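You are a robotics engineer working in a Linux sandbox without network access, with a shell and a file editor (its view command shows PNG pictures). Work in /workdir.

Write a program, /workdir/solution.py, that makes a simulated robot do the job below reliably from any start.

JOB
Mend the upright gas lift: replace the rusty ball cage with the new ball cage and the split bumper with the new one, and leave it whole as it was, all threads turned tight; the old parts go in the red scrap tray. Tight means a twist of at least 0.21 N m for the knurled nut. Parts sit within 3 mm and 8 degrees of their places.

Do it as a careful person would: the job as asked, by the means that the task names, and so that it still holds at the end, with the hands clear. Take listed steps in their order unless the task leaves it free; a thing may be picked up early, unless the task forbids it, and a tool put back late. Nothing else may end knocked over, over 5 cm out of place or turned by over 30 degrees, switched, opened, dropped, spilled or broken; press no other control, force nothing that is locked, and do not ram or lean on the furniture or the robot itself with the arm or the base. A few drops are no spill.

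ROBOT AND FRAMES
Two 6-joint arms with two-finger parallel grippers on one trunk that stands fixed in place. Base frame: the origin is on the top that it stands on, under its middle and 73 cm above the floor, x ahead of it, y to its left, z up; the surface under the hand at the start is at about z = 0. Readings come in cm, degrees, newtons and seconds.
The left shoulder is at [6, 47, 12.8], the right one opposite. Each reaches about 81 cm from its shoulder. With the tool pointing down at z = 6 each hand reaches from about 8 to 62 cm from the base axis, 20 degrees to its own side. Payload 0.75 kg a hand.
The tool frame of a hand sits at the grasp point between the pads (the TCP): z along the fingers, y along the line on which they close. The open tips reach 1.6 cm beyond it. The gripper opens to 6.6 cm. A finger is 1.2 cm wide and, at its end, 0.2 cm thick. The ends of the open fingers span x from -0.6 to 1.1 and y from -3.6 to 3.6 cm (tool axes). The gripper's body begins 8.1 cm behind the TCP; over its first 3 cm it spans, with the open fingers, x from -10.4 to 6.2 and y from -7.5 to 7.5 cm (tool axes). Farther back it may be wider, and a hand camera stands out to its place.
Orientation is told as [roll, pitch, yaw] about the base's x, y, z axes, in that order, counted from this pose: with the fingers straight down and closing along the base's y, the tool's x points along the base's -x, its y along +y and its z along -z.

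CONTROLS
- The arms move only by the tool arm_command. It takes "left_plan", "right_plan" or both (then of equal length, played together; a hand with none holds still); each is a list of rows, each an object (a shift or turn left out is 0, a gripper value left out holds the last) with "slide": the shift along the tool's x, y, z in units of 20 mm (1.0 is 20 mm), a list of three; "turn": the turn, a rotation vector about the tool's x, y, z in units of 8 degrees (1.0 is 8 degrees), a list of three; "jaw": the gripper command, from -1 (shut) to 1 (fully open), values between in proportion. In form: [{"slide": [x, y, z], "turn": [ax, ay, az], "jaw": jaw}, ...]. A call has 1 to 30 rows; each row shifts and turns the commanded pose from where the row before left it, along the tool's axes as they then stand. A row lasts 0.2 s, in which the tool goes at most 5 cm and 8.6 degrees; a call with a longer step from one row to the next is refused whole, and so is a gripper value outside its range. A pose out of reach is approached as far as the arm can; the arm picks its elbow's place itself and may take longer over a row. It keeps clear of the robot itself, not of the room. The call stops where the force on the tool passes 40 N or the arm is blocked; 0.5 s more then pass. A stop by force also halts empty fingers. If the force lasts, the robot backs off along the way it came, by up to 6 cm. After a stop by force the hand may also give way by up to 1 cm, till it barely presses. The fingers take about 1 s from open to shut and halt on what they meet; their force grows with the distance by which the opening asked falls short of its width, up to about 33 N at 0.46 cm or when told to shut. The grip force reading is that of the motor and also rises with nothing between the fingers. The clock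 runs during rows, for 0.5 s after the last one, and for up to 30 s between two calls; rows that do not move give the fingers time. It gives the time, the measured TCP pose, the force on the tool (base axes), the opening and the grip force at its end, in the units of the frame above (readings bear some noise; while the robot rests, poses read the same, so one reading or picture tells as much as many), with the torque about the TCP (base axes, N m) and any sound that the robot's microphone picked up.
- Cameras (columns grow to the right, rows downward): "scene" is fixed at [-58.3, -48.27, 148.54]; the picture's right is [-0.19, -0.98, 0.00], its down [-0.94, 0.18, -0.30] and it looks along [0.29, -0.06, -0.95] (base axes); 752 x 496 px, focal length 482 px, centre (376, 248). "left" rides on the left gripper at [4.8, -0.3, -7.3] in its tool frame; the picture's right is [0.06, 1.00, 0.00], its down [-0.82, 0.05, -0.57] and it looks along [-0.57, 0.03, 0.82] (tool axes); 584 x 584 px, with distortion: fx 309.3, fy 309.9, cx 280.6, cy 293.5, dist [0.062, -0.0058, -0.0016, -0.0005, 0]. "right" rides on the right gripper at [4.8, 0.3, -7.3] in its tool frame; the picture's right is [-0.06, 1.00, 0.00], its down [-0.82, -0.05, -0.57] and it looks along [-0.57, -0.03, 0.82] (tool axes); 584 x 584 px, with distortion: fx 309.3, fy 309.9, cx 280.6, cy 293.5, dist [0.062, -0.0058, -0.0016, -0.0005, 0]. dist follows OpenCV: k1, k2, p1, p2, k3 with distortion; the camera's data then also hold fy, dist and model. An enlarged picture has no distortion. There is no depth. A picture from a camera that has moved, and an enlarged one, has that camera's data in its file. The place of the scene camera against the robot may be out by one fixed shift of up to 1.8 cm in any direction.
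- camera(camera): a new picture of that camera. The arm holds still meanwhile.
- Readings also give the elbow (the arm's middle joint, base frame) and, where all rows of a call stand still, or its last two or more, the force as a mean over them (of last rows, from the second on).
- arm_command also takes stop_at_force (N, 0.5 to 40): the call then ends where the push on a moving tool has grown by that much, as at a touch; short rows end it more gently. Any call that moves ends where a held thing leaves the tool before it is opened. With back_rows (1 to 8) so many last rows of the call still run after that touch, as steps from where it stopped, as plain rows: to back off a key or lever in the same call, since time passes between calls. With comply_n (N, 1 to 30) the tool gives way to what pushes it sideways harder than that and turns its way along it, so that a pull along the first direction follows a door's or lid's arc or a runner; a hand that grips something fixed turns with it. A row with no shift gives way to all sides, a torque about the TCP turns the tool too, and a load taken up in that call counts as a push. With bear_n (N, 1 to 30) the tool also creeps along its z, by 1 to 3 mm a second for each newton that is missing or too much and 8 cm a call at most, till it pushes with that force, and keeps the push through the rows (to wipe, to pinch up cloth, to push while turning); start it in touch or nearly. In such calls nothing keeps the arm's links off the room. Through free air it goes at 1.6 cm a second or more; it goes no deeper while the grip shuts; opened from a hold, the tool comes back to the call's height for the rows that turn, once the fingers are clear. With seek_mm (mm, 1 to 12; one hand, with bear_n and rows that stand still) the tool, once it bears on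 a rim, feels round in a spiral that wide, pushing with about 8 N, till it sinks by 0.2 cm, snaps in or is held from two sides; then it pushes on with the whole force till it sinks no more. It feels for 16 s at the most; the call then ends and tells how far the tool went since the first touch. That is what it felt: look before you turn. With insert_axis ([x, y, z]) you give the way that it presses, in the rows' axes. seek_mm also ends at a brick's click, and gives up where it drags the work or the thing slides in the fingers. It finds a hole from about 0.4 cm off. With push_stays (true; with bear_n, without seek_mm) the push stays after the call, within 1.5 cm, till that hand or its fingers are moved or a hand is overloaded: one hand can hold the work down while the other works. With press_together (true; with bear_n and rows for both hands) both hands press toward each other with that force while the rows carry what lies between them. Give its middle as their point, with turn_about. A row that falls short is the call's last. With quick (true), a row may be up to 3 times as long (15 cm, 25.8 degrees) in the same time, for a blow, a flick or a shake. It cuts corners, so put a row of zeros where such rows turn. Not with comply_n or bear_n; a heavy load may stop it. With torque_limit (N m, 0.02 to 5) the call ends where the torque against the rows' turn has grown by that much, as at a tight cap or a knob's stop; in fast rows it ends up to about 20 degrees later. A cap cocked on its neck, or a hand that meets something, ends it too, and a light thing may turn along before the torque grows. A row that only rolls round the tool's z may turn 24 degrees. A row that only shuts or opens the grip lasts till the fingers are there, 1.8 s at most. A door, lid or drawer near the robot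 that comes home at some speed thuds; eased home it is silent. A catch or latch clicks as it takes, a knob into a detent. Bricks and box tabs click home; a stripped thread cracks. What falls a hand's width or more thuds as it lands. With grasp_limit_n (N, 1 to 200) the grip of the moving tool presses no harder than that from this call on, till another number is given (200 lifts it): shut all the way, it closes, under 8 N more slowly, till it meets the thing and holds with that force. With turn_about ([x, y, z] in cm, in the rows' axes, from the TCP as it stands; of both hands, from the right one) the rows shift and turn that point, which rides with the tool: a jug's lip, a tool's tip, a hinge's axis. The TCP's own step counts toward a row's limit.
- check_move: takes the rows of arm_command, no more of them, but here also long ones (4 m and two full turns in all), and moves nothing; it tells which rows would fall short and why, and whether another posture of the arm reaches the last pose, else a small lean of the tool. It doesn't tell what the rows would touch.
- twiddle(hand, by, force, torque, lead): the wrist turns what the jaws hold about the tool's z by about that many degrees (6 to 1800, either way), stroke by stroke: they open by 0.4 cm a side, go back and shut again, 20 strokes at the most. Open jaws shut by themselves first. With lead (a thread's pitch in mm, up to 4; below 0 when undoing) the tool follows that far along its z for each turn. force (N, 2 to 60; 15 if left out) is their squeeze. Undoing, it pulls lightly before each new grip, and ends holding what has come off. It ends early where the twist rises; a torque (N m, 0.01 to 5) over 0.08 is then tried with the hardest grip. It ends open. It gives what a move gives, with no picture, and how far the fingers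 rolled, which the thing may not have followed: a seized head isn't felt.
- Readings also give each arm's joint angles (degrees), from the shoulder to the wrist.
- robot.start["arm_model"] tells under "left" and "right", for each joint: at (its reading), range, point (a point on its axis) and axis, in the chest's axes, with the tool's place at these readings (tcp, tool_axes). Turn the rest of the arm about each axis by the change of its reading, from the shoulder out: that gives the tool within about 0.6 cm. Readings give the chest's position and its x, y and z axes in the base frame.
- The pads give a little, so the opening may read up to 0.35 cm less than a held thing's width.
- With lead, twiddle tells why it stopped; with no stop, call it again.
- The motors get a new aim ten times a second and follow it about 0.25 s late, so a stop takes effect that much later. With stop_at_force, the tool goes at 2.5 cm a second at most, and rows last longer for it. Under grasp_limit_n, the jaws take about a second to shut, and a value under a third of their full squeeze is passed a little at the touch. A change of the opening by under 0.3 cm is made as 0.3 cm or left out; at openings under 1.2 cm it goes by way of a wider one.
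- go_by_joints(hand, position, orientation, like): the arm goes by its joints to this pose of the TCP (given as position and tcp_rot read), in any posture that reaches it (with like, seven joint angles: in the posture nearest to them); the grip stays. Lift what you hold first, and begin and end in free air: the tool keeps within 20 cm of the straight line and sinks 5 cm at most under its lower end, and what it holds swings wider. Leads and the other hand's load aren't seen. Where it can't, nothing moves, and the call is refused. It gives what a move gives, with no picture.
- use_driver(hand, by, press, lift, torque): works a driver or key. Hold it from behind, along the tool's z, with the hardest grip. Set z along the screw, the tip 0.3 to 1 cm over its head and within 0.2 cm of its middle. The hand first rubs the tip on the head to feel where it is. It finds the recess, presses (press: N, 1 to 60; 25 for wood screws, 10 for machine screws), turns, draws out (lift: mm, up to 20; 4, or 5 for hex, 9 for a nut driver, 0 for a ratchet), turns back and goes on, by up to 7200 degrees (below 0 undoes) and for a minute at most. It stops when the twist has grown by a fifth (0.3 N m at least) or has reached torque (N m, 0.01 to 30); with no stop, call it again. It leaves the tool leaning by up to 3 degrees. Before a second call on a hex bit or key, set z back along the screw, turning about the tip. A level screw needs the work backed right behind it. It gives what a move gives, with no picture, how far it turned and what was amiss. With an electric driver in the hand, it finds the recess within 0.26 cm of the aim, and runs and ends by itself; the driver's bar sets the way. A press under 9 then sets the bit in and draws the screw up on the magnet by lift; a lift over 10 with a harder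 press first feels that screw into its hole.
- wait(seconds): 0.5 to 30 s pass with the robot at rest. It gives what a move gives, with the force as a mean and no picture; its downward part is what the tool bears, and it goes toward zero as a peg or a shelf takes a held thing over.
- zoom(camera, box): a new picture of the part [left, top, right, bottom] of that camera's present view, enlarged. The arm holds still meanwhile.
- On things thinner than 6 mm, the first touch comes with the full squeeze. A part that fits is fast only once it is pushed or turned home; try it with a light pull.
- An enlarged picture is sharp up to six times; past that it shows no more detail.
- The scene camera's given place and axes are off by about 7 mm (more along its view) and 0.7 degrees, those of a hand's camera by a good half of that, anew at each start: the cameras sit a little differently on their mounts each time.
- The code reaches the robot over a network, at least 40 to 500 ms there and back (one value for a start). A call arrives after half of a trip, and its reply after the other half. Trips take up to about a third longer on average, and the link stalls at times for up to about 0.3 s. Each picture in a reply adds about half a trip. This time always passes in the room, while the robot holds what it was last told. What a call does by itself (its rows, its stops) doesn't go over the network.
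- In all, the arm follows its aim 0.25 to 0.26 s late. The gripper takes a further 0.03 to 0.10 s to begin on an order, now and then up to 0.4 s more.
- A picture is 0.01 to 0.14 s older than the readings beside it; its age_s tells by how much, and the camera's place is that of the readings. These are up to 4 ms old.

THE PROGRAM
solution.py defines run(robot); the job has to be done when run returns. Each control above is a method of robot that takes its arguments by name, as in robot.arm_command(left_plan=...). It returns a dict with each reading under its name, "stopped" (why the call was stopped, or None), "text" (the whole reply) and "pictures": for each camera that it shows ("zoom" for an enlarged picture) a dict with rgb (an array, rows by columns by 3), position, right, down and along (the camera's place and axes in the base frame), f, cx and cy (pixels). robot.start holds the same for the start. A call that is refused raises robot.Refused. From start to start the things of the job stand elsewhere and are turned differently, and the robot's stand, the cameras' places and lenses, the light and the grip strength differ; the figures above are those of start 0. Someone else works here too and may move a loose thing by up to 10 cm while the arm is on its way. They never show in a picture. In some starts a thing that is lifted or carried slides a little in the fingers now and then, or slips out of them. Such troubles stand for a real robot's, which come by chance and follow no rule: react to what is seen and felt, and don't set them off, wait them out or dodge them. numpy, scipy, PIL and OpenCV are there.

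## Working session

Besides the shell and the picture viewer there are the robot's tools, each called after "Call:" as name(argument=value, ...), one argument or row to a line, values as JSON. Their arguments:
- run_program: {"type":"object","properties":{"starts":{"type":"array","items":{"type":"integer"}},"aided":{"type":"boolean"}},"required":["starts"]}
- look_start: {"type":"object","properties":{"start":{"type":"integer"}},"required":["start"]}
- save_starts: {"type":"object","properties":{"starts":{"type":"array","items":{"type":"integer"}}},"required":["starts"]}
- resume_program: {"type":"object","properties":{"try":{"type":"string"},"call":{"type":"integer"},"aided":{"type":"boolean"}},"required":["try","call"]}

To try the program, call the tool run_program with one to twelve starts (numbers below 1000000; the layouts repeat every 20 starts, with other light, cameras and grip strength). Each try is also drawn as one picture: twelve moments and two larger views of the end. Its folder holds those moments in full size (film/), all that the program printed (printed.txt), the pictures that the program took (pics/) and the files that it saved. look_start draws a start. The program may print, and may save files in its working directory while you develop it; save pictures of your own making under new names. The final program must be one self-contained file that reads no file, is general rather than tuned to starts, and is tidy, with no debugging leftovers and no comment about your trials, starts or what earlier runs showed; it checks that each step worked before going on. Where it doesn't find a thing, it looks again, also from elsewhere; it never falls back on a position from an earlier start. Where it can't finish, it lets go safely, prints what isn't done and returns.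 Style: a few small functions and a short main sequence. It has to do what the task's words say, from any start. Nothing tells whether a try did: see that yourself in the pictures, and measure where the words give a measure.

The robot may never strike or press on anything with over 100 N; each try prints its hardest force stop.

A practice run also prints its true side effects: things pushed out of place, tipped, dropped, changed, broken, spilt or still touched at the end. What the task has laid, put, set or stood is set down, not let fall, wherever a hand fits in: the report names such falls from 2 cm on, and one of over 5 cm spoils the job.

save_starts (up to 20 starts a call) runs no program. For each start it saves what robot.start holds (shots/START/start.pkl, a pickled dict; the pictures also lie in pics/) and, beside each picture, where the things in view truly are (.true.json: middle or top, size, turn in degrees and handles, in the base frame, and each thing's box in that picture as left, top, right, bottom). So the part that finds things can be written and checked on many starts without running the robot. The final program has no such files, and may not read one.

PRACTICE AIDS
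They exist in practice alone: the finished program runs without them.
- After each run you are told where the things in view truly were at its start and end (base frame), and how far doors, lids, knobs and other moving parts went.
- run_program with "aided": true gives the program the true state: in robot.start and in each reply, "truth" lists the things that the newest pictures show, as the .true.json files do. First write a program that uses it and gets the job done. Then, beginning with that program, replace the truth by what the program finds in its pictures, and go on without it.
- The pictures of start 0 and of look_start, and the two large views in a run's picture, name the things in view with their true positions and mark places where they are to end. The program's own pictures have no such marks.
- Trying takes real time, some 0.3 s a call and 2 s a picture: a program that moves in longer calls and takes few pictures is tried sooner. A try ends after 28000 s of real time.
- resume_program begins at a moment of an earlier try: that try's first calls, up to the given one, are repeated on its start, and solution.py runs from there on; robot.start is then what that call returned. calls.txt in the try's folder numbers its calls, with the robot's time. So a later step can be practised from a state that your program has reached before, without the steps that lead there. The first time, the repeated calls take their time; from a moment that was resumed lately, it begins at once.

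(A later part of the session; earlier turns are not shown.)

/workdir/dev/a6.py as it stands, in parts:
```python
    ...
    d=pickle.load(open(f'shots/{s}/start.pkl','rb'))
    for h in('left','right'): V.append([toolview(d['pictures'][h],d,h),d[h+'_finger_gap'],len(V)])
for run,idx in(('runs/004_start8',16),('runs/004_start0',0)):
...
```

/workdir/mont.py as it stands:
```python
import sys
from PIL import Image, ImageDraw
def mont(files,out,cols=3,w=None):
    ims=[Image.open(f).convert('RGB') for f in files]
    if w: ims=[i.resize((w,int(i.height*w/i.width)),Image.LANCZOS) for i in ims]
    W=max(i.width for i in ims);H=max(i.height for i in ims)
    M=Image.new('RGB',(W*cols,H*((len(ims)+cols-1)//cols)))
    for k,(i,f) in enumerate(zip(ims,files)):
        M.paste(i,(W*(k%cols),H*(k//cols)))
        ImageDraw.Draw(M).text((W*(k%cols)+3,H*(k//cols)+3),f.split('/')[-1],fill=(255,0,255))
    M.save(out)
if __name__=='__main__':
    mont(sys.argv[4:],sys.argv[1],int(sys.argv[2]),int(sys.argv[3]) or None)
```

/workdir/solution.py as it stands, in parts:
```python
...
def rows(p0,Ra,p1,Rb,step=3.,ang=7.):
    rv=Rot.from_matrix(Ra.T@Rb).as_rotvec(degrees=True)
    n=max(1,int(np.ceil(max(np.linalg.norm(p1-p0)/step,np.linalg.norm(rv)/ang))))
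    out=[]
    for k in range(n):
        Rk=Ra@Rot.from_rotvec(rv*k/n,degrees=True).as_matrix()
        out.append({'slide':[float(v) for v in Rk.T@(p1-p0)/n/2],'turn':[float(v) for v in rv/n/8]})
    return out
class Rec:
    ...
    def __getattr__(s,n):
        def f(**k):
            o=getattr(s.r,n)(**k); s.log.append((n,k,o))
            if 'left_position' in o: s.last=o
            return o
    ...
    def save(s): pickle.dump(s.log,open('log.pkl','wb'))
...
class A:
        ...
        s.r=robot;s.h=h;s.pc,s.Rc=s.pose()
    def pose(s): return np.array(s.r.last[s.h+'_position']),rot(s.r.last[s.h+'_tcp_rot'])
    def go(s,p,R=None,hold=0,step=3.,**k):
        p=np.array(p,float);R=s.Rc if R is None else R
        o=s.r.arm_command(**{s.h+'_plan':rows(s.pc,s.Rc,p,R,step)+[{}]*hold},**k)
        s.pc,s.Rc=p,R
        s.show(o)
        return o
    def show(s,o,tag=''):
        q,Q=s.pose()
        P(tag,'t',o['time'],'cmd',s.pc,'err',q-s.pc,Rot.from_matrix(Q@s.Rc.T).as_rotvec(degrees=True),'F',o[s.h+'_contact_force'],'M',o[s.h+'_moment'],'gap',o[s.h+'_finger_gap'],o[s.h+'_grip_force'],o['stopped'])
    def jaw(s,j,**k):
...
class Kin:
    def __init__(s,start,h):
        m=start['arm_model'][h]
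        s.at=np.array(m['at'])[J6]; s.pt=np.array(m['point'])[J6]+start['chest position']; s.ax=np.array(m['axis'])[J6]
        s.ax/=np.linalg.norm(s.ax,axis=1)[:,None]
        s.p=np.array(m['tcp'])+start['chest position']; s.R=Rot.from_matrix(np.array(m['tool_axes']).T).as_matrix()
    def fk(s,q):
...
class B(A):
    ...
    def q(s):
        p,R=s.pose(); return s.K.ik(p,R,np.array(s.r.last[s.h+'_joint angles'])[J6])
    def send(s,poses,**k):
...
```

View /workdir/m.png

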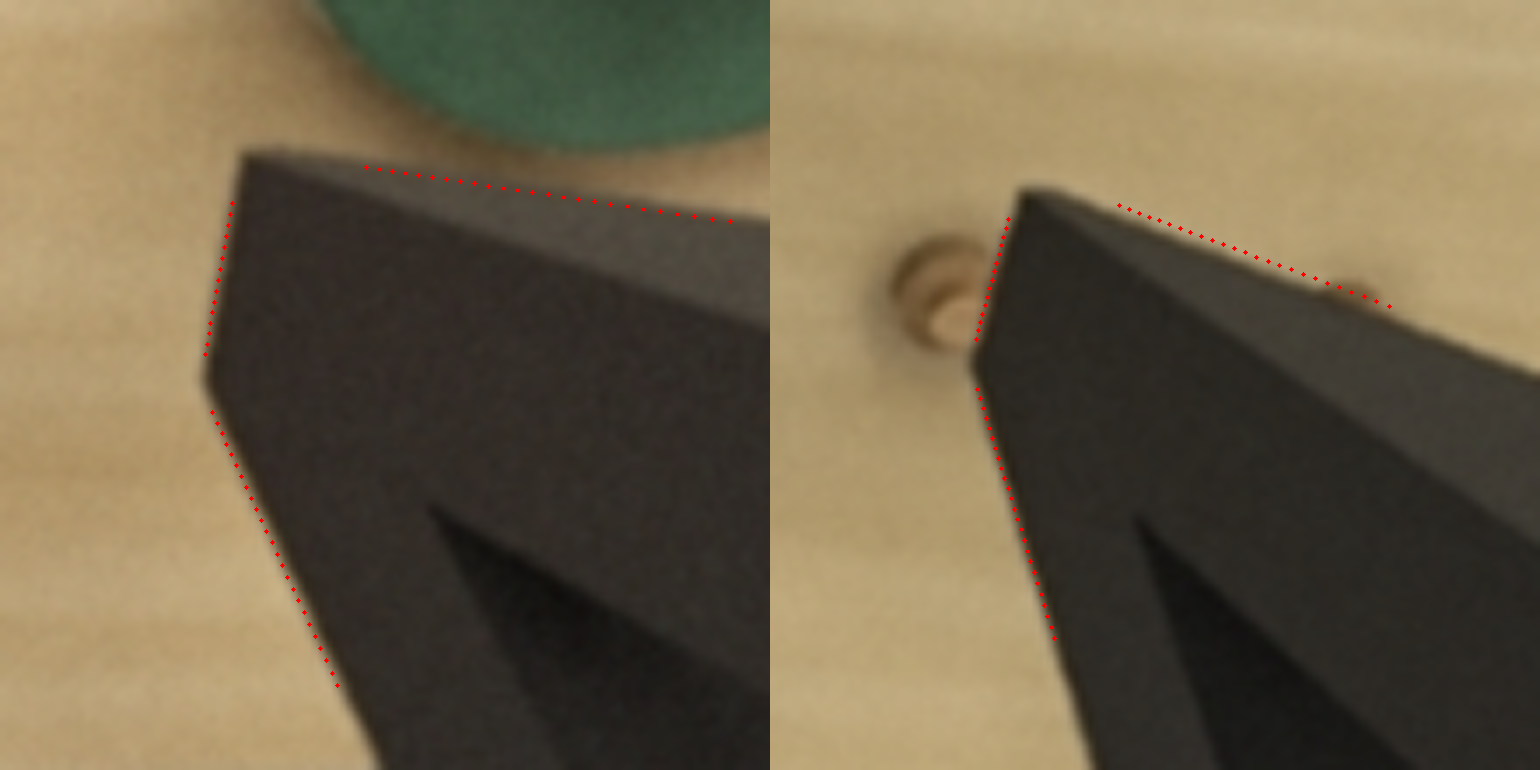

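```bash
cd /workdir; cat > dev/core.py <<'EOF'
import cv2
import numpy as np
from scipy.optimize import least_squares
from scipy.spatial.transform import Rotation

UP = np.array([0.0, 0.0, 1.0])
TOOL_DOWN = np.diag([-1.0, 1.0, -1.0])
JOINTS = [0, 1, 3, 4, 5, 6]
TIP = 1.6
OPEN = 6.6
BOARD = 1.2


class Trouble(Exception):
    """A step that could not be done."""


def spin(vector):
    return Rotation.from_rotvec(vector, degrees=True).as_matrix()


def turn_between(start, end):
    return Rotation.from_matrix(end @ start.T).as_rotvec(degrees=True)


def attitude(roll=0.0, pitch=0.0, yaw=0.0):
    return Rotation.from_euler("xyz", [roll, pitch, yaw], degrees=True).as_matrix() @ TOOL_DOWN


class View:
    """A picture together with the pose of the camera that took it."""

    def __init__(self, picture, eye, axes):
        self.rgb, self.eye, self.axes = picture["rgb"], eye, axes
        self.focal = np.array([picture["f"], picture.get("fy", picture["f"])])
        self.centre = np.array([picture["cx"], picture["cy"]]) - 0.5
        self.dist = np.array(picture.get("dist", np.zeros(5)), float)
        self.smooth = cv2.GaussianBlur(self.rgb.astype(np.float32) / 255, (0, 0), 0.7)
        self.masked = np.zeros(self.rgb.shape[:2], np.uint8)

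    def project(self, points):
        local = (points - self.eye) @ self.axes
        depth = np.maximum(local[..., 2], 0.35 * np.linalg.norm(local, axis=-1))
        x, y = local[..., 0] / depth, local[..., 1] / depth
        k1, k2, p1, p2, k3 = self.dist
        rr = x * x + y * y
        gain = 1 + rr * (k1 + rr * (k2 + rr * k3))
        bent = [x * gain + 2 * p1 * x * y + p2 * (rr + 2 * x * x), y * gain + 2 * p2 * x * y + p1 * (rr + 2 * y * y)]
        return np.stack(bent, -1) * self.focal + self.centre

    def sample(self, pixels, image=None, border=0):
        pixels = pixels.astype(np.float32)
        image = self.smooth if image is None else image
        return cv2.remap(image, pixels[..., 0], pixels[..., 1], cv2.INTER_LINEAR, borderValue=border)

    def sees(self, pixels):
        return self.sample(pixels, self.masked, 255) == 0

    def normals(self, points, tangents):
        pixels = self.project(points)
        along = self.project(points + 0.01 * tangents) - pixels
        along /= np.linalg.norm(along, axis=-1, keepdims=True) + 1e-9
        return pixels, along[..., ::-1] * [1, -1]

    def edges(self, pixels, normals, reach):
        """The strongest edge near each pixel along its normal: its place, its strength, and whether it is in view."""
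        steps = np.arange(-reach - 1, reach + 1.01, 0.5)
        line = pixels[:, None] + normals[:, None] * steps[:, None]
        colours = self.sample(line)
        slope = np.linalg.norm(colours[:, 2:] - colours[:, :-2], axis=2)
        before, here, after = slope[:, :-2], slope[:, 1:-1], slope[:, 2:]
        peaks = here * ((here >= before) & (here >= after))
        best = np.arange(len(pixels)), np.argmax(peaks * np.exp(-0.5 * (steps[2:-2] / reach) ** 2), 1)
        bend = np.minimum(before[best] - 2 * here[best] + after[best], -1e-9)
        shift = steps[2:-2][best[1]] + np.clip(0.25 * (before[best] - after[best]) / bend, -0.25, 0.25)
        return pixels + normals * shift[:, None], peaks[best], self.sees(line).all(1)


def hidden(points, eye, radius, low, high):
    """Which points an upright cylinder on the z axis hides from the eye."""
    ray = eye - points
    ends = (np.array([[low + 0.02], [high]]) - points[:, 2]) / ray[:, 2]
    first, last = np.maximum(ends.min(0), 1e-3), np.minimum(ends.max(0), 1)
    nearest = np.clip(-(points[:, :2] * ray[:, :2]).sum(1) / (ray[:, :2] ** 2).sum(1), first, last)
    return (last > first) & (np.linalg.norm(points[:, :2] + nearest[:, None] * ray[:, :2], axis=1) < radius)


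def outline(shape, eye):
    """Points and tangents of the visible edges of a stack of drums (radius, bottom, top, rounding, bore)."""
    angle = np.linspace(0, 2 * np.pi, 72, endpoint=False)
    out = np.c_[np.cos(angle), np.sin(angle), 0 * angle]
    around = np.cross(UP, out)
    points, tangents = [], []
    for index, (radius, low, high, rounding, bore) in enumerate(shape):
        facing = out @ eye > radius
        found = []
        for height, side, keep in ((high, 1, ~facing | (rounding == 0)), (low, -1, facing)):
            core = out * (radius - rounding) + UP * (height - side * rounding)
            ray = eye - core
            slant = np.clip(side * (np.arctan2(ray[:, 2], (ray * out).sum(1)) - np.pi / 2), 0, np.pi / 2)[:, None]
            found.append(((core + rounding * (out * np.cos(slant) + side * UP * np.sin(slant)))[keep], around[keep]))
        if bore:
            found.append(((out * bore + UP * high)[::2], around[::2]))
        if np.hypot(*eye[:2]) > radius:
            heights = np.arange(low + rounding + 0.1, high - rounding - 0.05, 0.25)
            for side in (1, -1):
                bearing = np.arctan2(eye[1], eye[0]) + side * np.arccos(radius / np.hypot(*eye[:2]))
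                flank = radius * np.array([np.cos(bearing), np.sin(bearing), 0]) + heights[:, None] * UP
                found.append((flank, np.tile(UP, (len(flank), 1))))
        for edge, tangent in found:
            shown = np.ones(len(edge), bool)
            for other, drum in enumerate(shape):
                if other != index:
                    shown &= ~hidden(edge, eye, drum[0] + 0.04, drum[1], drum[2])
            points.append(edge[shown])
            tangents.append(tangent[shown])
    return np.vstack(points), np.vstack(tangents)


def finger_edges(gap, lengths):
    """Outer edge, tip and inner edge of each finger in the tool frame, as (start, direction, stations)."""
    for side in (1, -1):
        mirror = np.array([1, side, 1])
        yield np.array([0.815, gap / 2 + 0.38, TIP]) * mirror, np.array([0.19, 0.476, -1]) * mirror, lengths
        yield np.array([0.815, gap / 2, TIP]) * mirror, np.array([-0.94, 0, 0]), np.linspace(0.15, 0.85, len(lengths))
        yield np.array([-0.125, gap / 2, TIP]) * mirror, np.array([-0.39, 0.115, -1]) * mirror, lengths


def finger_outline(gap):
    edges = list(finger_edges(gap, np.linspace(0.15, 1.5, 22)))
    return (np.vstack([start + at[:, None] * way for start, way, at in edges]),
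            np.vstack([np.tile(way, (len(at), 1)) for _, way, at in edges]))


def fit(view, model, place, axes, spread, reaches=(8, 5, 3, 2, 2)):
    """Moves a model's edges onto the picture's. spread: doubt of its turn (degrees) and shift (cm), in room axes.
    Returns its place, its axes, and the share of its edges in view that match."""
    state, spread = np.zeros(6), np.array(spread, float)

    def posed(change):
        return place + change[3:], spin(change[:3]) @ axes

    def pixels_at(change):
        origin, frame = posed(change)
        return view.project(origin + points @ frame.T)

    for reach in reaches:
        origin, frame = posed(state)
        points, tangents = model(frame.T @ (view.eye - origin))
        pixels, normals = view.normals(origin + points @ frame.T, tangents @ frame.T)
        targets, strength, seen = view.edges(pixels, normals, reach)
        slopes = np.array([((pixels_at(state + step) - pixels) * normals).sum(1) for step in np.eye(6) * 1e-3]).T * 1e3
        for _ in range(4):
            miss = ((pixels_at(state) - targets) * normals).sum(1)
            weight = seen * np.clip(strength / 0.04 - 0.2, 0, 1) / (1 + (miss / (0.3 * reach)) ** 2) ** 2
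            normal = slopes.T @ (weight[:, None] * slopes) + np.diag(spread ** -2)
            state -= np.linalg.solve(normal, slopes.T @ (weight * miss) + state / spread ** 2)
    good = seen & (abs(miss) < 1) & (strength > 0.012)
    return *posed(state), good.sum() / max(seen.sum(), 0.5 * len(seen))


def best_shift(view, model, place, axes, shifts, turns=None):
    """Of many shifts (and small turns) of a model, the index of the one whose edges cross most contrast."""
    points, tangents = model(axes.T @ (view.eye - place))
    keep = slice(None, None, max(1, len(points) // 150))
    arms, tangents = points[keep] @ axes.T, tangents[keep] @ axes.T
    _, normals = view.normals(place + arms, tangents)
    moved = place + arms + shifts[:, None]
    if turns is not None:
        moved = moved + np.cross(np.radians(turns)[:, None], arms)
    pixels = view.project(moved)
    contrast = np.linalg.norm(view.sample(pixels + 2 * normals) - view.sample(pixels - 2 * normals), axis=2)
    inside = view.sees(pixels + 2 * normals) & view.sees(pixels - 2 * normals)
    return np.argmax((np.sqrt(np.minimum(contrast, 0.3)) * inside).sum(1))


def grid(*spans):
    """All combinations of values within each (half width, step)."""
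    axes = [np.arange(-round(half / step), round(half / step) + 1) * step for half, step in spans]
    return np.stack(np.meshgrid(*axes, indexing="ij"), -1).reshape(-1, len(spans))


class Arm:
    """One arm: its kinematics, the calibration of its joints and camera, and motion against joint friction."""

    FRICTION = np.array([0.36, 0.55, 0.45, 0.25, 0.28, 0.4])

    def __init__(self, robot, hand):
        self.robot, self.hand = robot, hand
        model, chest = robot.start["arm_model"][hand], np.array(robot.start["chest position"])
        self.home = np.array(model["at"])[JOINTS]
        self.pivots = np.array(model["point"])[JOINTS] + chest
        self.hinges = np.array(model["axis"])[JOINTS]
        self.home_pose = np.array(model["tcp"]) + chest, Rotation.from_matrix(np.array(model["tool_axes"]).T).as_matrix()
        self.offset = np.zeros(6)
        self.sag = np.array([0, -0.35, -0.1, 0, 0, 0])
        self.read(robot.start)
        self.aim = self.angles.copy()
        picture = robot.start["pictures"][hand]
        place, axes = self.forward(self.angles)[:2]
        lens = Rotation.from_matrix(np.array([picture["right"], picture["down"], picture["along"]]).T).as_matrix()
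        self.mount = axes.T @ (picture["position"] - place), axes.T @ lens

    def forward(self, angles):
        axes, shift, hinges, pivots = np.eye(3), np.zeros(3), [], []
        for hinge, pivot, turn in zip(self.hinges, self.pivots, spin(self.hinges * (angles - self.home)[:, None])):
            hinges.append(axes @ hinge)
            pivots.append(axes @ pivot + shift)
            shift, axes = shift + axes @ (pivot - turn @ pivot), axes @ turn
        place = axes @ self.home_pose[0] + shift
        jacobian = np.vstack([np.radians(np.cross(hinges, place - np.array(pivots))).T, np.array(hinges).T])
        return place, axes @ self.home_pose[1], jacobian

    def inverse(self, place, axes, angles):
        for _ in range(40):
            at, frame, jacobian = self.forward(angles)
            miss = np.r_[place - at, turn_between(frame, axes)]
            if abs(miss).max() < 1e-4:
                return angles
            step = np.linalg.lstsq(jacobian, miss, rcond=None)[0]
            angles = angles + step * min(1, 15 / abs(step).max())
        raise Trouble("a place is out of the arm's reach")

    def read(self, reply):
        self.reply = reply
        rough = np.array(reply[self.hand + "_joint angles"])[JOINTS]
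        self.angles = self.inverse(np.array(reply[self.hand + "_position"]), attitude(*reply[self.hand + "_tcp_rot"]), rough)
        self.place, self.axes = self.forward(self.angles + self.offset)[:2]
        self.gap = reply[self.hand + "_finger_gap"]
        return reply

    def call(self, control, **arguments):
        return self.read(getattr(self.robot, control)(**arguments))

    def send(self, aims, **options):
        """Plays a list of joint aims as rows. False if the call was stopped."""
        for first in range(0, len(aims), 30):
            rows, (place, axes, _) = [], self.forward(self.aim)
            for self.aim in aims[first:first + 30]:
                at, frame, _ = self.forward(self.aim)
                rows.append({"slide": (axes.T @ (at - place) / 2).tolist(), "turn": (axes.T @ turn_between(axes, frame) / 8).tolist()})
                place, axes = at, frame
            if self.call("arm_command", **{self.hand + "_plan": rows}, **options)["stopped"]:
                self.aim = self.angles.copy()
                return False
        return True

    def move(self, place, axes=None, step=2.5, learn=True, **options):
        """Goes in a straight line, leading each joint by its friction."""
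        axes = self.axes if axes is None else axes
        turn = turn_between(self.axes, axes)
        count = int(np.ceil(max(np.linalg.norm(place - self.place) / step, np.linalg.norm(turn) / 6, 1)))
        shares = np.arange(1, count + 1) / count
        if count > 2:
            shares = np.r_[shares[:-1], 1 - 0.5 / count, 1 - 0.15 / count, 1]
        path, angles = [], self.angles + self.offset
        for share in shares:
            angles = self.inverse(self.place + share * (place - self.place), spin(share * turn) @ self.axes, angles)
            path.append(angles - self.offset)
        start, anchor, way, aims = self.angles, self.angles, np.zeros(6), []
        for angles in path:
            moving = abs(angles - anchor) > 0.08
            way, anchor = np.where(moving, np.sign(angles - anchor), way), np.where(moving, angles, anchor)
            aims.append(angles + self.sag + way * self.FRICTION)
        done = self.send(aims + aims[-1:], **options)
        if done and learn:
            slid = (way != 0) & (abs(self.angles - start) > 0.3)
            self.sag = self.sag + 0.6 * slid * (path[-1] - self.angles)
        return done

    def settle(self, place, sideways=0.06, upward=0.1, tries=8):
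        """Nudges the three big joints till the tool is at the place."""
        for _ in range(tries):
            miss = place - self.place
            if np.hypot(*miss[:2]) < sideways and abs(miss[2]) < upward:
                return True
            jacobian = self.forward(self.angles + self.offset)[2]
            nudge = np.r_[np.linalg.solve(jacobian[:3, :3], miss), 0, 0, 0]
            way = np.sign(nudge) * (abs(nudge) > [0.03, 0.08, 0.1, 1, 1, 1])
            goal = self.angles + nudge * abs(way)
            self.send([goal + self.sag + way * self.FRICTION] * 2)
            self.sag = self.sag + 0.6 * abs(way) * np.clip(goal - self.angles, -0.4, 0.4)
        return False

    def jaws(self, gap, **options):
        return self.call("arm_command", **{self.hand + "_plan": [{"jaw": max(-1.0, min(1.0, 2 * gap / OPEN - 1))}]}, **options)

    def look(self, picture=None):
        picture = picture or self.robot.camera(camera=self.hand)["pictures"][self.hand]
        view = View(picture, self.place + self.axes @ self.mount[0], self.axes @ self.mount[1])
        edges = [start + at[:, None] * way for start, way, at in finger_edges(self.gap, np.linspace(0, 7, 8))]
        for outer, tip, inner in (edges[:3], edges[3:]):
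            corners = view.project(self.place + np.vstack([outer[::-1], tip[:1], inner]) @ self.axes.T)
            cv2.fillPoly(view.masked, [corners.round().astype(np.int32)], 255)
        view.masked = cv2.dilate(view.masked, np.ones((5, 5), np.uint8))
        return view

    def calibrate_camera(self):
        """Finds where the camera sits against the open fingers, from their outline in its picture."""
        view = self.look()
        view.masked[:] = 0
        edges = finger_outline(self.gap)
        shifts = grid((1.4, 0.1), (1.2, 0.1), (1.4, 0.2)) @ self.axes.T
        place = self.place + shifts[best_shift(view, lambda eye: edges, self.place, self.axes, shifts)]
        place, axes, match = fit(view, lambda eye: edges, place, self.axes, [0.8] * 3 + [1] * 3, (5, 3, 2, 2))
        if match > 0.8:
            self.mount = axes.T @ (view.eye - place), axes.T @ view.axes
        return match > 0.8
EOF
cat > dev/debug.py <<'EOF'


# ---------------------------------------------------------------- development harness
import pickle, time, traceback, os
from PIL import Image
np.set_printoptions(precision=2, suppress=True, linewidth=220)
OUT = open('out.txt', 'w')
def P(*a):
    print(' '.join(' '.join(str(x).split()) if isinstance(x, np.ndarray) else ('%.2f' % x if isinstance(x, float) else str(x)) for x in a), file=OUT, flush=True)
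class Rec:
    def __init__(s, robot):
        s.r = robot; s.start = robot.start; s.Refused = robot.Refused; s.log = [('start', {}, robot.start)]; s.n = 0; s.truth = {}
        s.note(robot.start)
    def note(s, o):
        for t in o.get('truth', []):
            if 'centre' in t: s.truth[t['name']] = t
    def __getattr__(s, n):
        def f(**k):
            o = getattr(s.r, n)(**k); s.n += 1; s.note(o)
            s.log.append((n, k, {a: b for a, b in o.items() if a != 'pictures'}))
            if o.get('stopped'): P('  #%d' % s.n, n, 'STOPPED', o['stopped'])
            extra = [a for a in o if not a.startswith(('left', 'right', 'chest')) and a not in ('stopped', 'text', 'time', 'truth', 'pictures', 'taken')]
            if extra: P('  #%d' % s.n, n, {a: o[a] for a in extra})
            return o
        return f
def T(*names):
    P('  truth', [(t['name'], t['centre'], t['yaw'], t['tilt']) for k, t in REC.truth.items() if any(n in k for n in names)])
def S(arm, tag=''):
    r = arm.reply
    P(' ', tag, '#%d' % REC.n, 't', r['time'], 'at', arm.place, 'tilt', turn_between(TOOL_DOWN, arm.axes), 'gap', arm.gap, r[arm.hand + '_grip_force'], 'F', r[arm.hand + '_contact_force'], 'M', r[arm.hand + '_moment'], 'sag', arm.sag)
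os.makedirs('dbg', exist_ok=True)
_fit = fit; NFIT = [0]; DRAW = [True]
def fit(view, model, place, axes, spread, *a, **k):
    out = _fit(view, model, place, axes, spread, *a, **k)
    if DRAW[0]:
        if not hasattr(view, 'im'): view.im = view.rgb.copy(); view.im[view.masked > 0, 2] = 90; view.name = 'dbg/%03d.jpg' % REC.n
        pts, tg = model(out[1].T @ (view.eye - out[0]))
        px, nr = view.normals(out[0] + pts @ out[1].T, tg @ out[1].T)
        t, g, seen = view.edges(px, nr, 2)
        for u, ok, s in zip(px, (np.linalg.norm(t - px, axis=1) < 1) & (g > .012), seen):
            if 0 <= u[0] < view.im.shape[1] - 1 and 0 <= u[1] < view.im.shape[0] - 1:
                view.im[int(u[1] + .5), int(u[0] + .5)] = (0, 0, 255) if not s else (0, 255, 0) if ok else (255, 0, 0)
        Image.fromarray(view.im).save(view.name, quality=92, subsampling=0)
    return out
_run = run
def run(robot):
    global REC
    REC = Rec(robot)
    try: _run(REC)
    except Exception: P(traceback.format_exc()); raise
    finally: pickle.dump(REC.log, open('log.pkl', 'wb'))
EOF
cat > dev/e4.py <<'EOF'

FOOT=[(6,.1,1.6,.2,0),(2.6,1.4,4.75,.2,0)]
TUBE=[(2.5,6,16.8,0,0)]
NUT=[(1.47,17.2,18.1,0,0)]
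def solid(shape): return lambda eye: outline(shape,eye)
def first_sight(view,xy):
    m=solid(FOOT+TUBE+NUT);place=np.r_[xy,BOARD]
    sh=grid((4,.2),(4,.2),(0,1))
    place=place+sh[best_shift(view,solid(FOOT[:1]),place,np.eye(3),sh)]
    tn=grid((7,.5),(7,.5),(0,1))
    place,axes,_=fit(view,solid(FOOT[:1]),place,np.eye(3),[.1,.1,.1,2,2,2])
    axes=spin(tn[best_shift(view,m,place,axes,tn*0,tn)])
    return fit(view,m,place,axes,[3,3,.01,1,1,1])
def calibrate(arm,sights):
    def miss(x):
        r=[x[:6]/[.8,.8,.8,3,3,3]]
        for q,pt,ax in sights:
            p,R,_=arm.forward(q+x[:6]); r+=[(p+R@pt-x[6:])/.07,((R@ax)[:2])/np.radians(.15)]
        return np.concatenate(r)
    p,R,_=arm.forward(sights[0][0])
    o=least_squares(miss,np.r_[arm.offset,p+R@sights[0][1]],loss='soft_l1')
    arm.offset=o.x[:6];arm.read(arm.reply);P('cal',o.x,'res',o.fun[6:])
    return o.x[6:]-12*UP
def setup(robot):
    global L,Rr
    L=Arm(robot,'left');Rr=Arm(robot,'right')
    Rr.move(np.array([22,-30,28.]),attitude())
    xy=np.array(REC.truth['piston stand']['centre'][:2])
    L.move(L.place+2*UP);L.move(np.r_[xy+[-2,0],29],attitude())
    P('mount',L.calibrate_camera(),L.mount[0])
    sights=[]
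    for i,d in enumerate(([0,0,0],[-3,6,-4],[-3,-5,-4],[0,0,-5])):
        if i: L.move(stand+[-1,0,28]+d,attitude())
        v=L.look()
        p,a,m=first_sight(v,xy) if i==0 else fit(v,solid(FOOT+TUBE+NUT),stand,np.eye(3),[1,1,.01,1,1,1],(14,8,5,3,2,2))
        P('stand',p,turn_between(np.eye(3),a),m)
        sights.append((L.angles,L.axes.T@(p+12*a[:,2]-L.place),L.axes.T@a[:,2]))
        stand=calibrate(L,sights)
    return stand
def zoom(arm,X,w):
    v=arm.look();u=v.project(np.array(X));s=w*309/np.linalg.norm(X-v.eye)
    REC.zoom(camera=arm.hand,box=[int(max(0,u[0]-s)),int(max(0,u[1]-s)),int(u[0]+s),int(u[1]+s)])
def side(X,w):
    p=REC.start['pictures']['scene'];d=np.array(X)-p['position'];u=p['cx']+p['f']*d@p['right']/(d@p['along']);v=p['cy']+p['f']*d@p['down']/(d@p['along']);s=w*p['f']/np.linalg.norm(d)
    u+=2.6*p['f']/np.linalg.norm(d)
    REC.zoom(camera='scene',box=[int(u-s*1.5),int(v-s),int(u+s*1.5),int(v+s)])
def run(robot):
    stand=setup(robot)
    L.move(stand+[0,0,22.5],attitude());S(L)
    p,a,m=fit(L.look(),solid(FOOT+TUBE+NUT),stand,np.eye(3),[1,1,.01,1,1,1]);P('stand',p,turn_between(np.eye(3),a),m)
    top=p+a[:,2]*17.0
    L.jaws(4.4)
    L.move(top+(TIP+.5)*UP,attitude(),step=1);S(L);P(L.settle(top+(TIP+.05)*UP));S(L);side(top,4)
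    L.jaws(0);S(L);T('nut','stand','tube');side(top,4)
    for i in range(6):
        o=L.call('twiddle',hand='left',by=-360,force=30,torque=.6,lead=-1.25);S(L,'tw');P(o['text'].split('\n')[-1]);L.look();T('nut','stand','tube');side(top,4)
        if L.gap<3.2:break
EOF
cat dev/core.py dev/e4.py dev/debug.py > solution.py
```

```text
(no output)
```

Call:
run_program(
  starts=[8],
  aided=true,
)

```text
start 8: the program ran to its end; ended at 429 s after 43 calls; force stops 0; side effects: gl tube is still touched; picture: runs/008_start8/film.png
truly, at the start (base frame, cm): new bumper middle [26.5, -6.0, 2.9], turned -90.0 degrees; new ball cage middle [26.5, 1.0, 2.4], turned -90.0 degrees; outer tube middle [30.5, 14.0, 12.6], turned -90.0 degrees; knurled nut middle [30.5, 14.0, 18.6], turned -90.0 degrees; red scrap tray top [38.5, -5.0, 1.6], turned -90.0 degrees; piston stand middle [30.5, 14.0, 10.3], turned -90.0 degrees; red scrap tray middle [38.5, -5.0, 2.7], turned -90.0 degrees; repair kit board middle [33.5, 14.0, 1.4], turned -90.0 degrees; gas lift leaflet middle [60.4, 13.0, 13.3], turned -88.0 degrees
truly, at the end (base frame, cm): new bumper middle [26.5, -6.0, 2.9], turned -90.0 degrees; new ball cage middle [26.5, 1.0, 2.4], turned -90.0 degrees; outer tube middle [30.5, 14.1, 12.6], turned 101.0 degrees; knurled nut middle [30.5, 14.0, 18.8], turned -10.0 degrees; red scrap tray top [38.5, -5.0, 1.6], turned -90.0 degrees; piston stand middle [30.5, 14.0, 10.3], turned -90.0 degrees; repair kit board middle [33.5, 14.0, 1.4], turned -90.0 degrees; red scrap tray middle [38.5, -5.0, 2.7], turned -90.0 degrees; gas lift leaflet middle [60.4, 13.0, 13.3], turned -88.0 degrees
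```

```bash
cd /workdir; d=$(ls -d runs/* | tail -1); cat $d/out.txt | cut -c1-330; ls $d $d/dbg; python3 mont.py m.png 4 480 $(ls $d/pics/*zoom.png | head -8)
```

```text
mount True [ 4.74 0.2 -7.05]
stand [31.52 14.56 1.06] [ 1.29 -1.37 -0. ] 0.90
cal [-0. -0.02 -0.02 1.91 -0.26 -0. 30.36 13.48 13.02] res [ 0. -0. -0. -0.02 -0.02]
stand [30.33 13.53 0.96] [ 0.1 -0.13 0. ] 0.91
cal [ 0. 0.11 -0.22 2. -0.19 0.45 30.35 13.44 13.01] res [ 0.03 -0.16 0.29 0.45 0.24 -0.03 0.16 -0.29 -0.45 -0.23]
stand [30.36 13.42 1.04] [-0.22 0.08 0. ] 0.93
cal [-0. 0.29 -0.22 1.94 -0.32 0.51 30.43 13.4 12.9 ] res [-0.02 -0.36 0.1 0.31 -0.19 -0.04 0.1 -0.31 -0.59 -0.66 0.06 0.25 0.2 0.3 1.08]
stand [30.43 13.45 0.91] [ 0.03 -0.09 0. ] 0.89
cal [-0. 0.24 -0.27 1.97 -0.23 0.57 30.4 13.43 12.96] res [-0.02 -0.44 0.1 0.47 -0.13 0.11 -0.07 -0.36 -0.43 -0.58 0.09 0.18 0.22 0.47 1.13 -0.18 0.3 0.03 -0.41 -0.14]
   #12 t 19.60 at [30.54 13.55 23.56] tilt [-0.18 -0.38 0.03] gap 6.60 0.10 F [-7.3, 8.2, -4.6] M [0.02, -0.05, 0.1] sag [-0.16 -0.27 0.13 0.22 0.06 -0.15]
stand [30.39 13.47 0.98] [ 0.07 -0.09 0. ] 0.89
   #15 t 24.20 at [30.44 13.52 20.18] tilt [ 0.13 -0.07 0.25] gap 4.40 0.00 F [4.5, -5.8, 2.6] M [0.01, 0.11, -0.12] sag [-0.16 -0.27 0.27 0.22 -0.1 -0.26]
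True
   #22 t 33.60 at [30.34 13.41 19.55] tilt [ 0.43 0.02 -0.02] gap 4.40 0.10 F [-0.5, 2.1, -4.0] M [0.07, -0.04, 0.09] sag [-0.02 -0.48 -0.04 0.22 -0.1 -0.26]
  #23 zoom {'9.54 times; it has an f, cx and cy of its own': ''}
   #24 t 35.70 at [30.34 13.46 19.62] tilt [ 0.73 0.02 -0.12] gap 2.90 32.70 F [-4.1, 5.4, -0.1] M [-0.03, -0.01, 0.02] sag [-0.02 -0.48 -0.04 0.22 -0.1 -0.26]
  truth [('outer tube', [30.5, 14.0, 12.6], -90.0, 0), ('knurled nut', [30.5, 14.0, 18.6], -90.0, 0), ('piston stand', [30.5, 14.0, 10.3], -90.0, 0)]
  #25 zoom {'9.54 times; it has an f, cx and cy of its own': ''}
  #26 twiddle {'fingers rolled': -214.0, 'strokes': 5}
  tw #26 t 113.50 at [30.41 13.39 19.74] tilt [ -1.16 0.71 121.99] gap 6.58 0.10 F [-0.6, 0.3, -0.1] M [-0.05, -0.06, 0.01] sag [-0.02 -0.48 -0.04 0.22 -0.1 -0.26]
strokes: 5
  truth [('outer tube', [30.5, 14.1, 12.6], 11.0, 0), ('knurled nut', [30.5, 14.0, 18.7], 10.0, 0), ('piston stand', [30.5, 14.0, 10.3], -90.0, 0)]
  #28 zoom {'9.54 times; it has an f, cx and cy of its own': ''}
  #29 twiddle {'fingers rolled': -342.0, 'strokes': 5}
  tw #29 t 199.40 at [30.49 13.4 19. ] tilt [ -0.65 1.39 122.23] gap 6.60 0.10 F [-1.2, 2.1, -1.5] M [-0.06, -0.11, 0.07] sag [-0.02 -0.48 -0.04 0.22 -0.1 -0.26]
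strokes: 5
  truth [('outer tube', [30.5, 14.1, 12.6], 11.0, 0), ('knurled nut', [30.5, 14.0, 18.8], -10.0, 0), ('piston stand', [30.5, 14.0, 10.3], -90.0, 0)]
  #31 zoom {'9.54 times; it has an f, cx and cy of its own': ''}
  #32 twiddle STOPPED the arm has no room for the strokes
  #32 twiddle {'fingers rolled': -34.0, 'strokes': 3}
  tw #32 t 257.40 at [30.66 13.07 17.71] tilt [ -0.66 2.36 122.7 ] gap 4.75 32.80 F [-0.7, -0.7, 4.0] M [0.05, 0.11, -0.13] sag [-0.02 -0.48 -0.04 0.22 -0.1 -0.26]
stopped: the arm has no room for the strokes
  truth [('outer tube', [30.6, 14.1, 12.6], 42.0, 0), ('knurled nut', [30.5, 14.0, 18.8], -10.0, 0), ('piston stand', [30.5, 14.0, 10.3], -90.0, 0)]
  #34 zoom {'9.54 times; it has an f, cx and cy of its own': ''}
  #35 twiddle STOPPED the arm has no room for the strokes
  #35 twiddle {'fingers rolled': -39.0, 'strokes': 3}
  tw #35 t 315.70 at [30.74 12.97 17.59] tilt [ 0.12 2.76 122.99] gap 4.70 32.90 F [0.2, -1.7, 4.3] M [0.03, 0.14, -0.09] sag [-0.02 -0.48 -0.04 0.22 -0.1 -0.26]
stopped: the arm has no room for the strokes
  truth [('outer tube', [30.6, 14.1, 12.6], 90.0, 0), ('knurled nut', [30.5, 14.0, 18.8], -10.0, 0), ('piston stand', [30.5, 14.0, 10.3], -90.0, 0)]
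  #37 zoom {'9.54 times; it has an f, cx and cy of its own': ''}
  #38 twiddle STOPPED the arm has no room for the strokes
  #38 twiddle {'fingers rolled': -3.0, 'strokes': 3}
  tw #38 t 370.70 at [30.92 12.75 17.53] tilt [ 1.49 2.99 123.35] gap 4.58 32.80 F [-0.2, -2.1, 4.5] M [0.08, 0.09, -0.16] sag [-0.02 -0.48 -0.04 0.22 -0.1 -0.26]
stopped: the arm has no room for the strokes
  truth [('outer tube', [30.6, 14.1, 12.6], 91.0, 0), ('knurled nut', [30.5, 14.0, 18.8], -10.0, 0), ('piston stand', [30.5, 14.0, 10.3], -90.0, 0)]
  #40 zoom {'9.54 times; it has an f, cx and cy of its own': ''}
  #41 twiddle STOPPED the arm has no room for the strokes
  #41 twiddle {'fingers rolled': -14.0, 'strokes': 3}
  tw #41 t 427.30 at [31.06 12.73 17.24] tilt [ 2.55 3.67 123.94] gap 4.65 33.10 F [-4.0, 3.5, -0.7] M [-0.1, -0.21, -0.11] sag [-0.02 -0.48 -0.04 0.22 -0.1 -0.26]
stopped: the arm has no room for the strokes
  truth [('outer tube', [30.5, 14.1, 12.6], 101.0, 0), ('knurled nut', [30.5, 14.0, 18.8], -10.0, 0), ('piston stand', [30.5, 14.0, 10.3], -90.0, 0)]
  #43 zoom {'9.54 times; it has an f, cx and cy of its own': ''}
runs/008_start8:
calls.txt
dbg
film
film.png
log.pkl
out.txt
pics
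printed.txt
solution.py

runs/008_start8/dbg:
004.jpg
005.jpg
007.jpg
009.jpg
011.jpg
013.jpg
```

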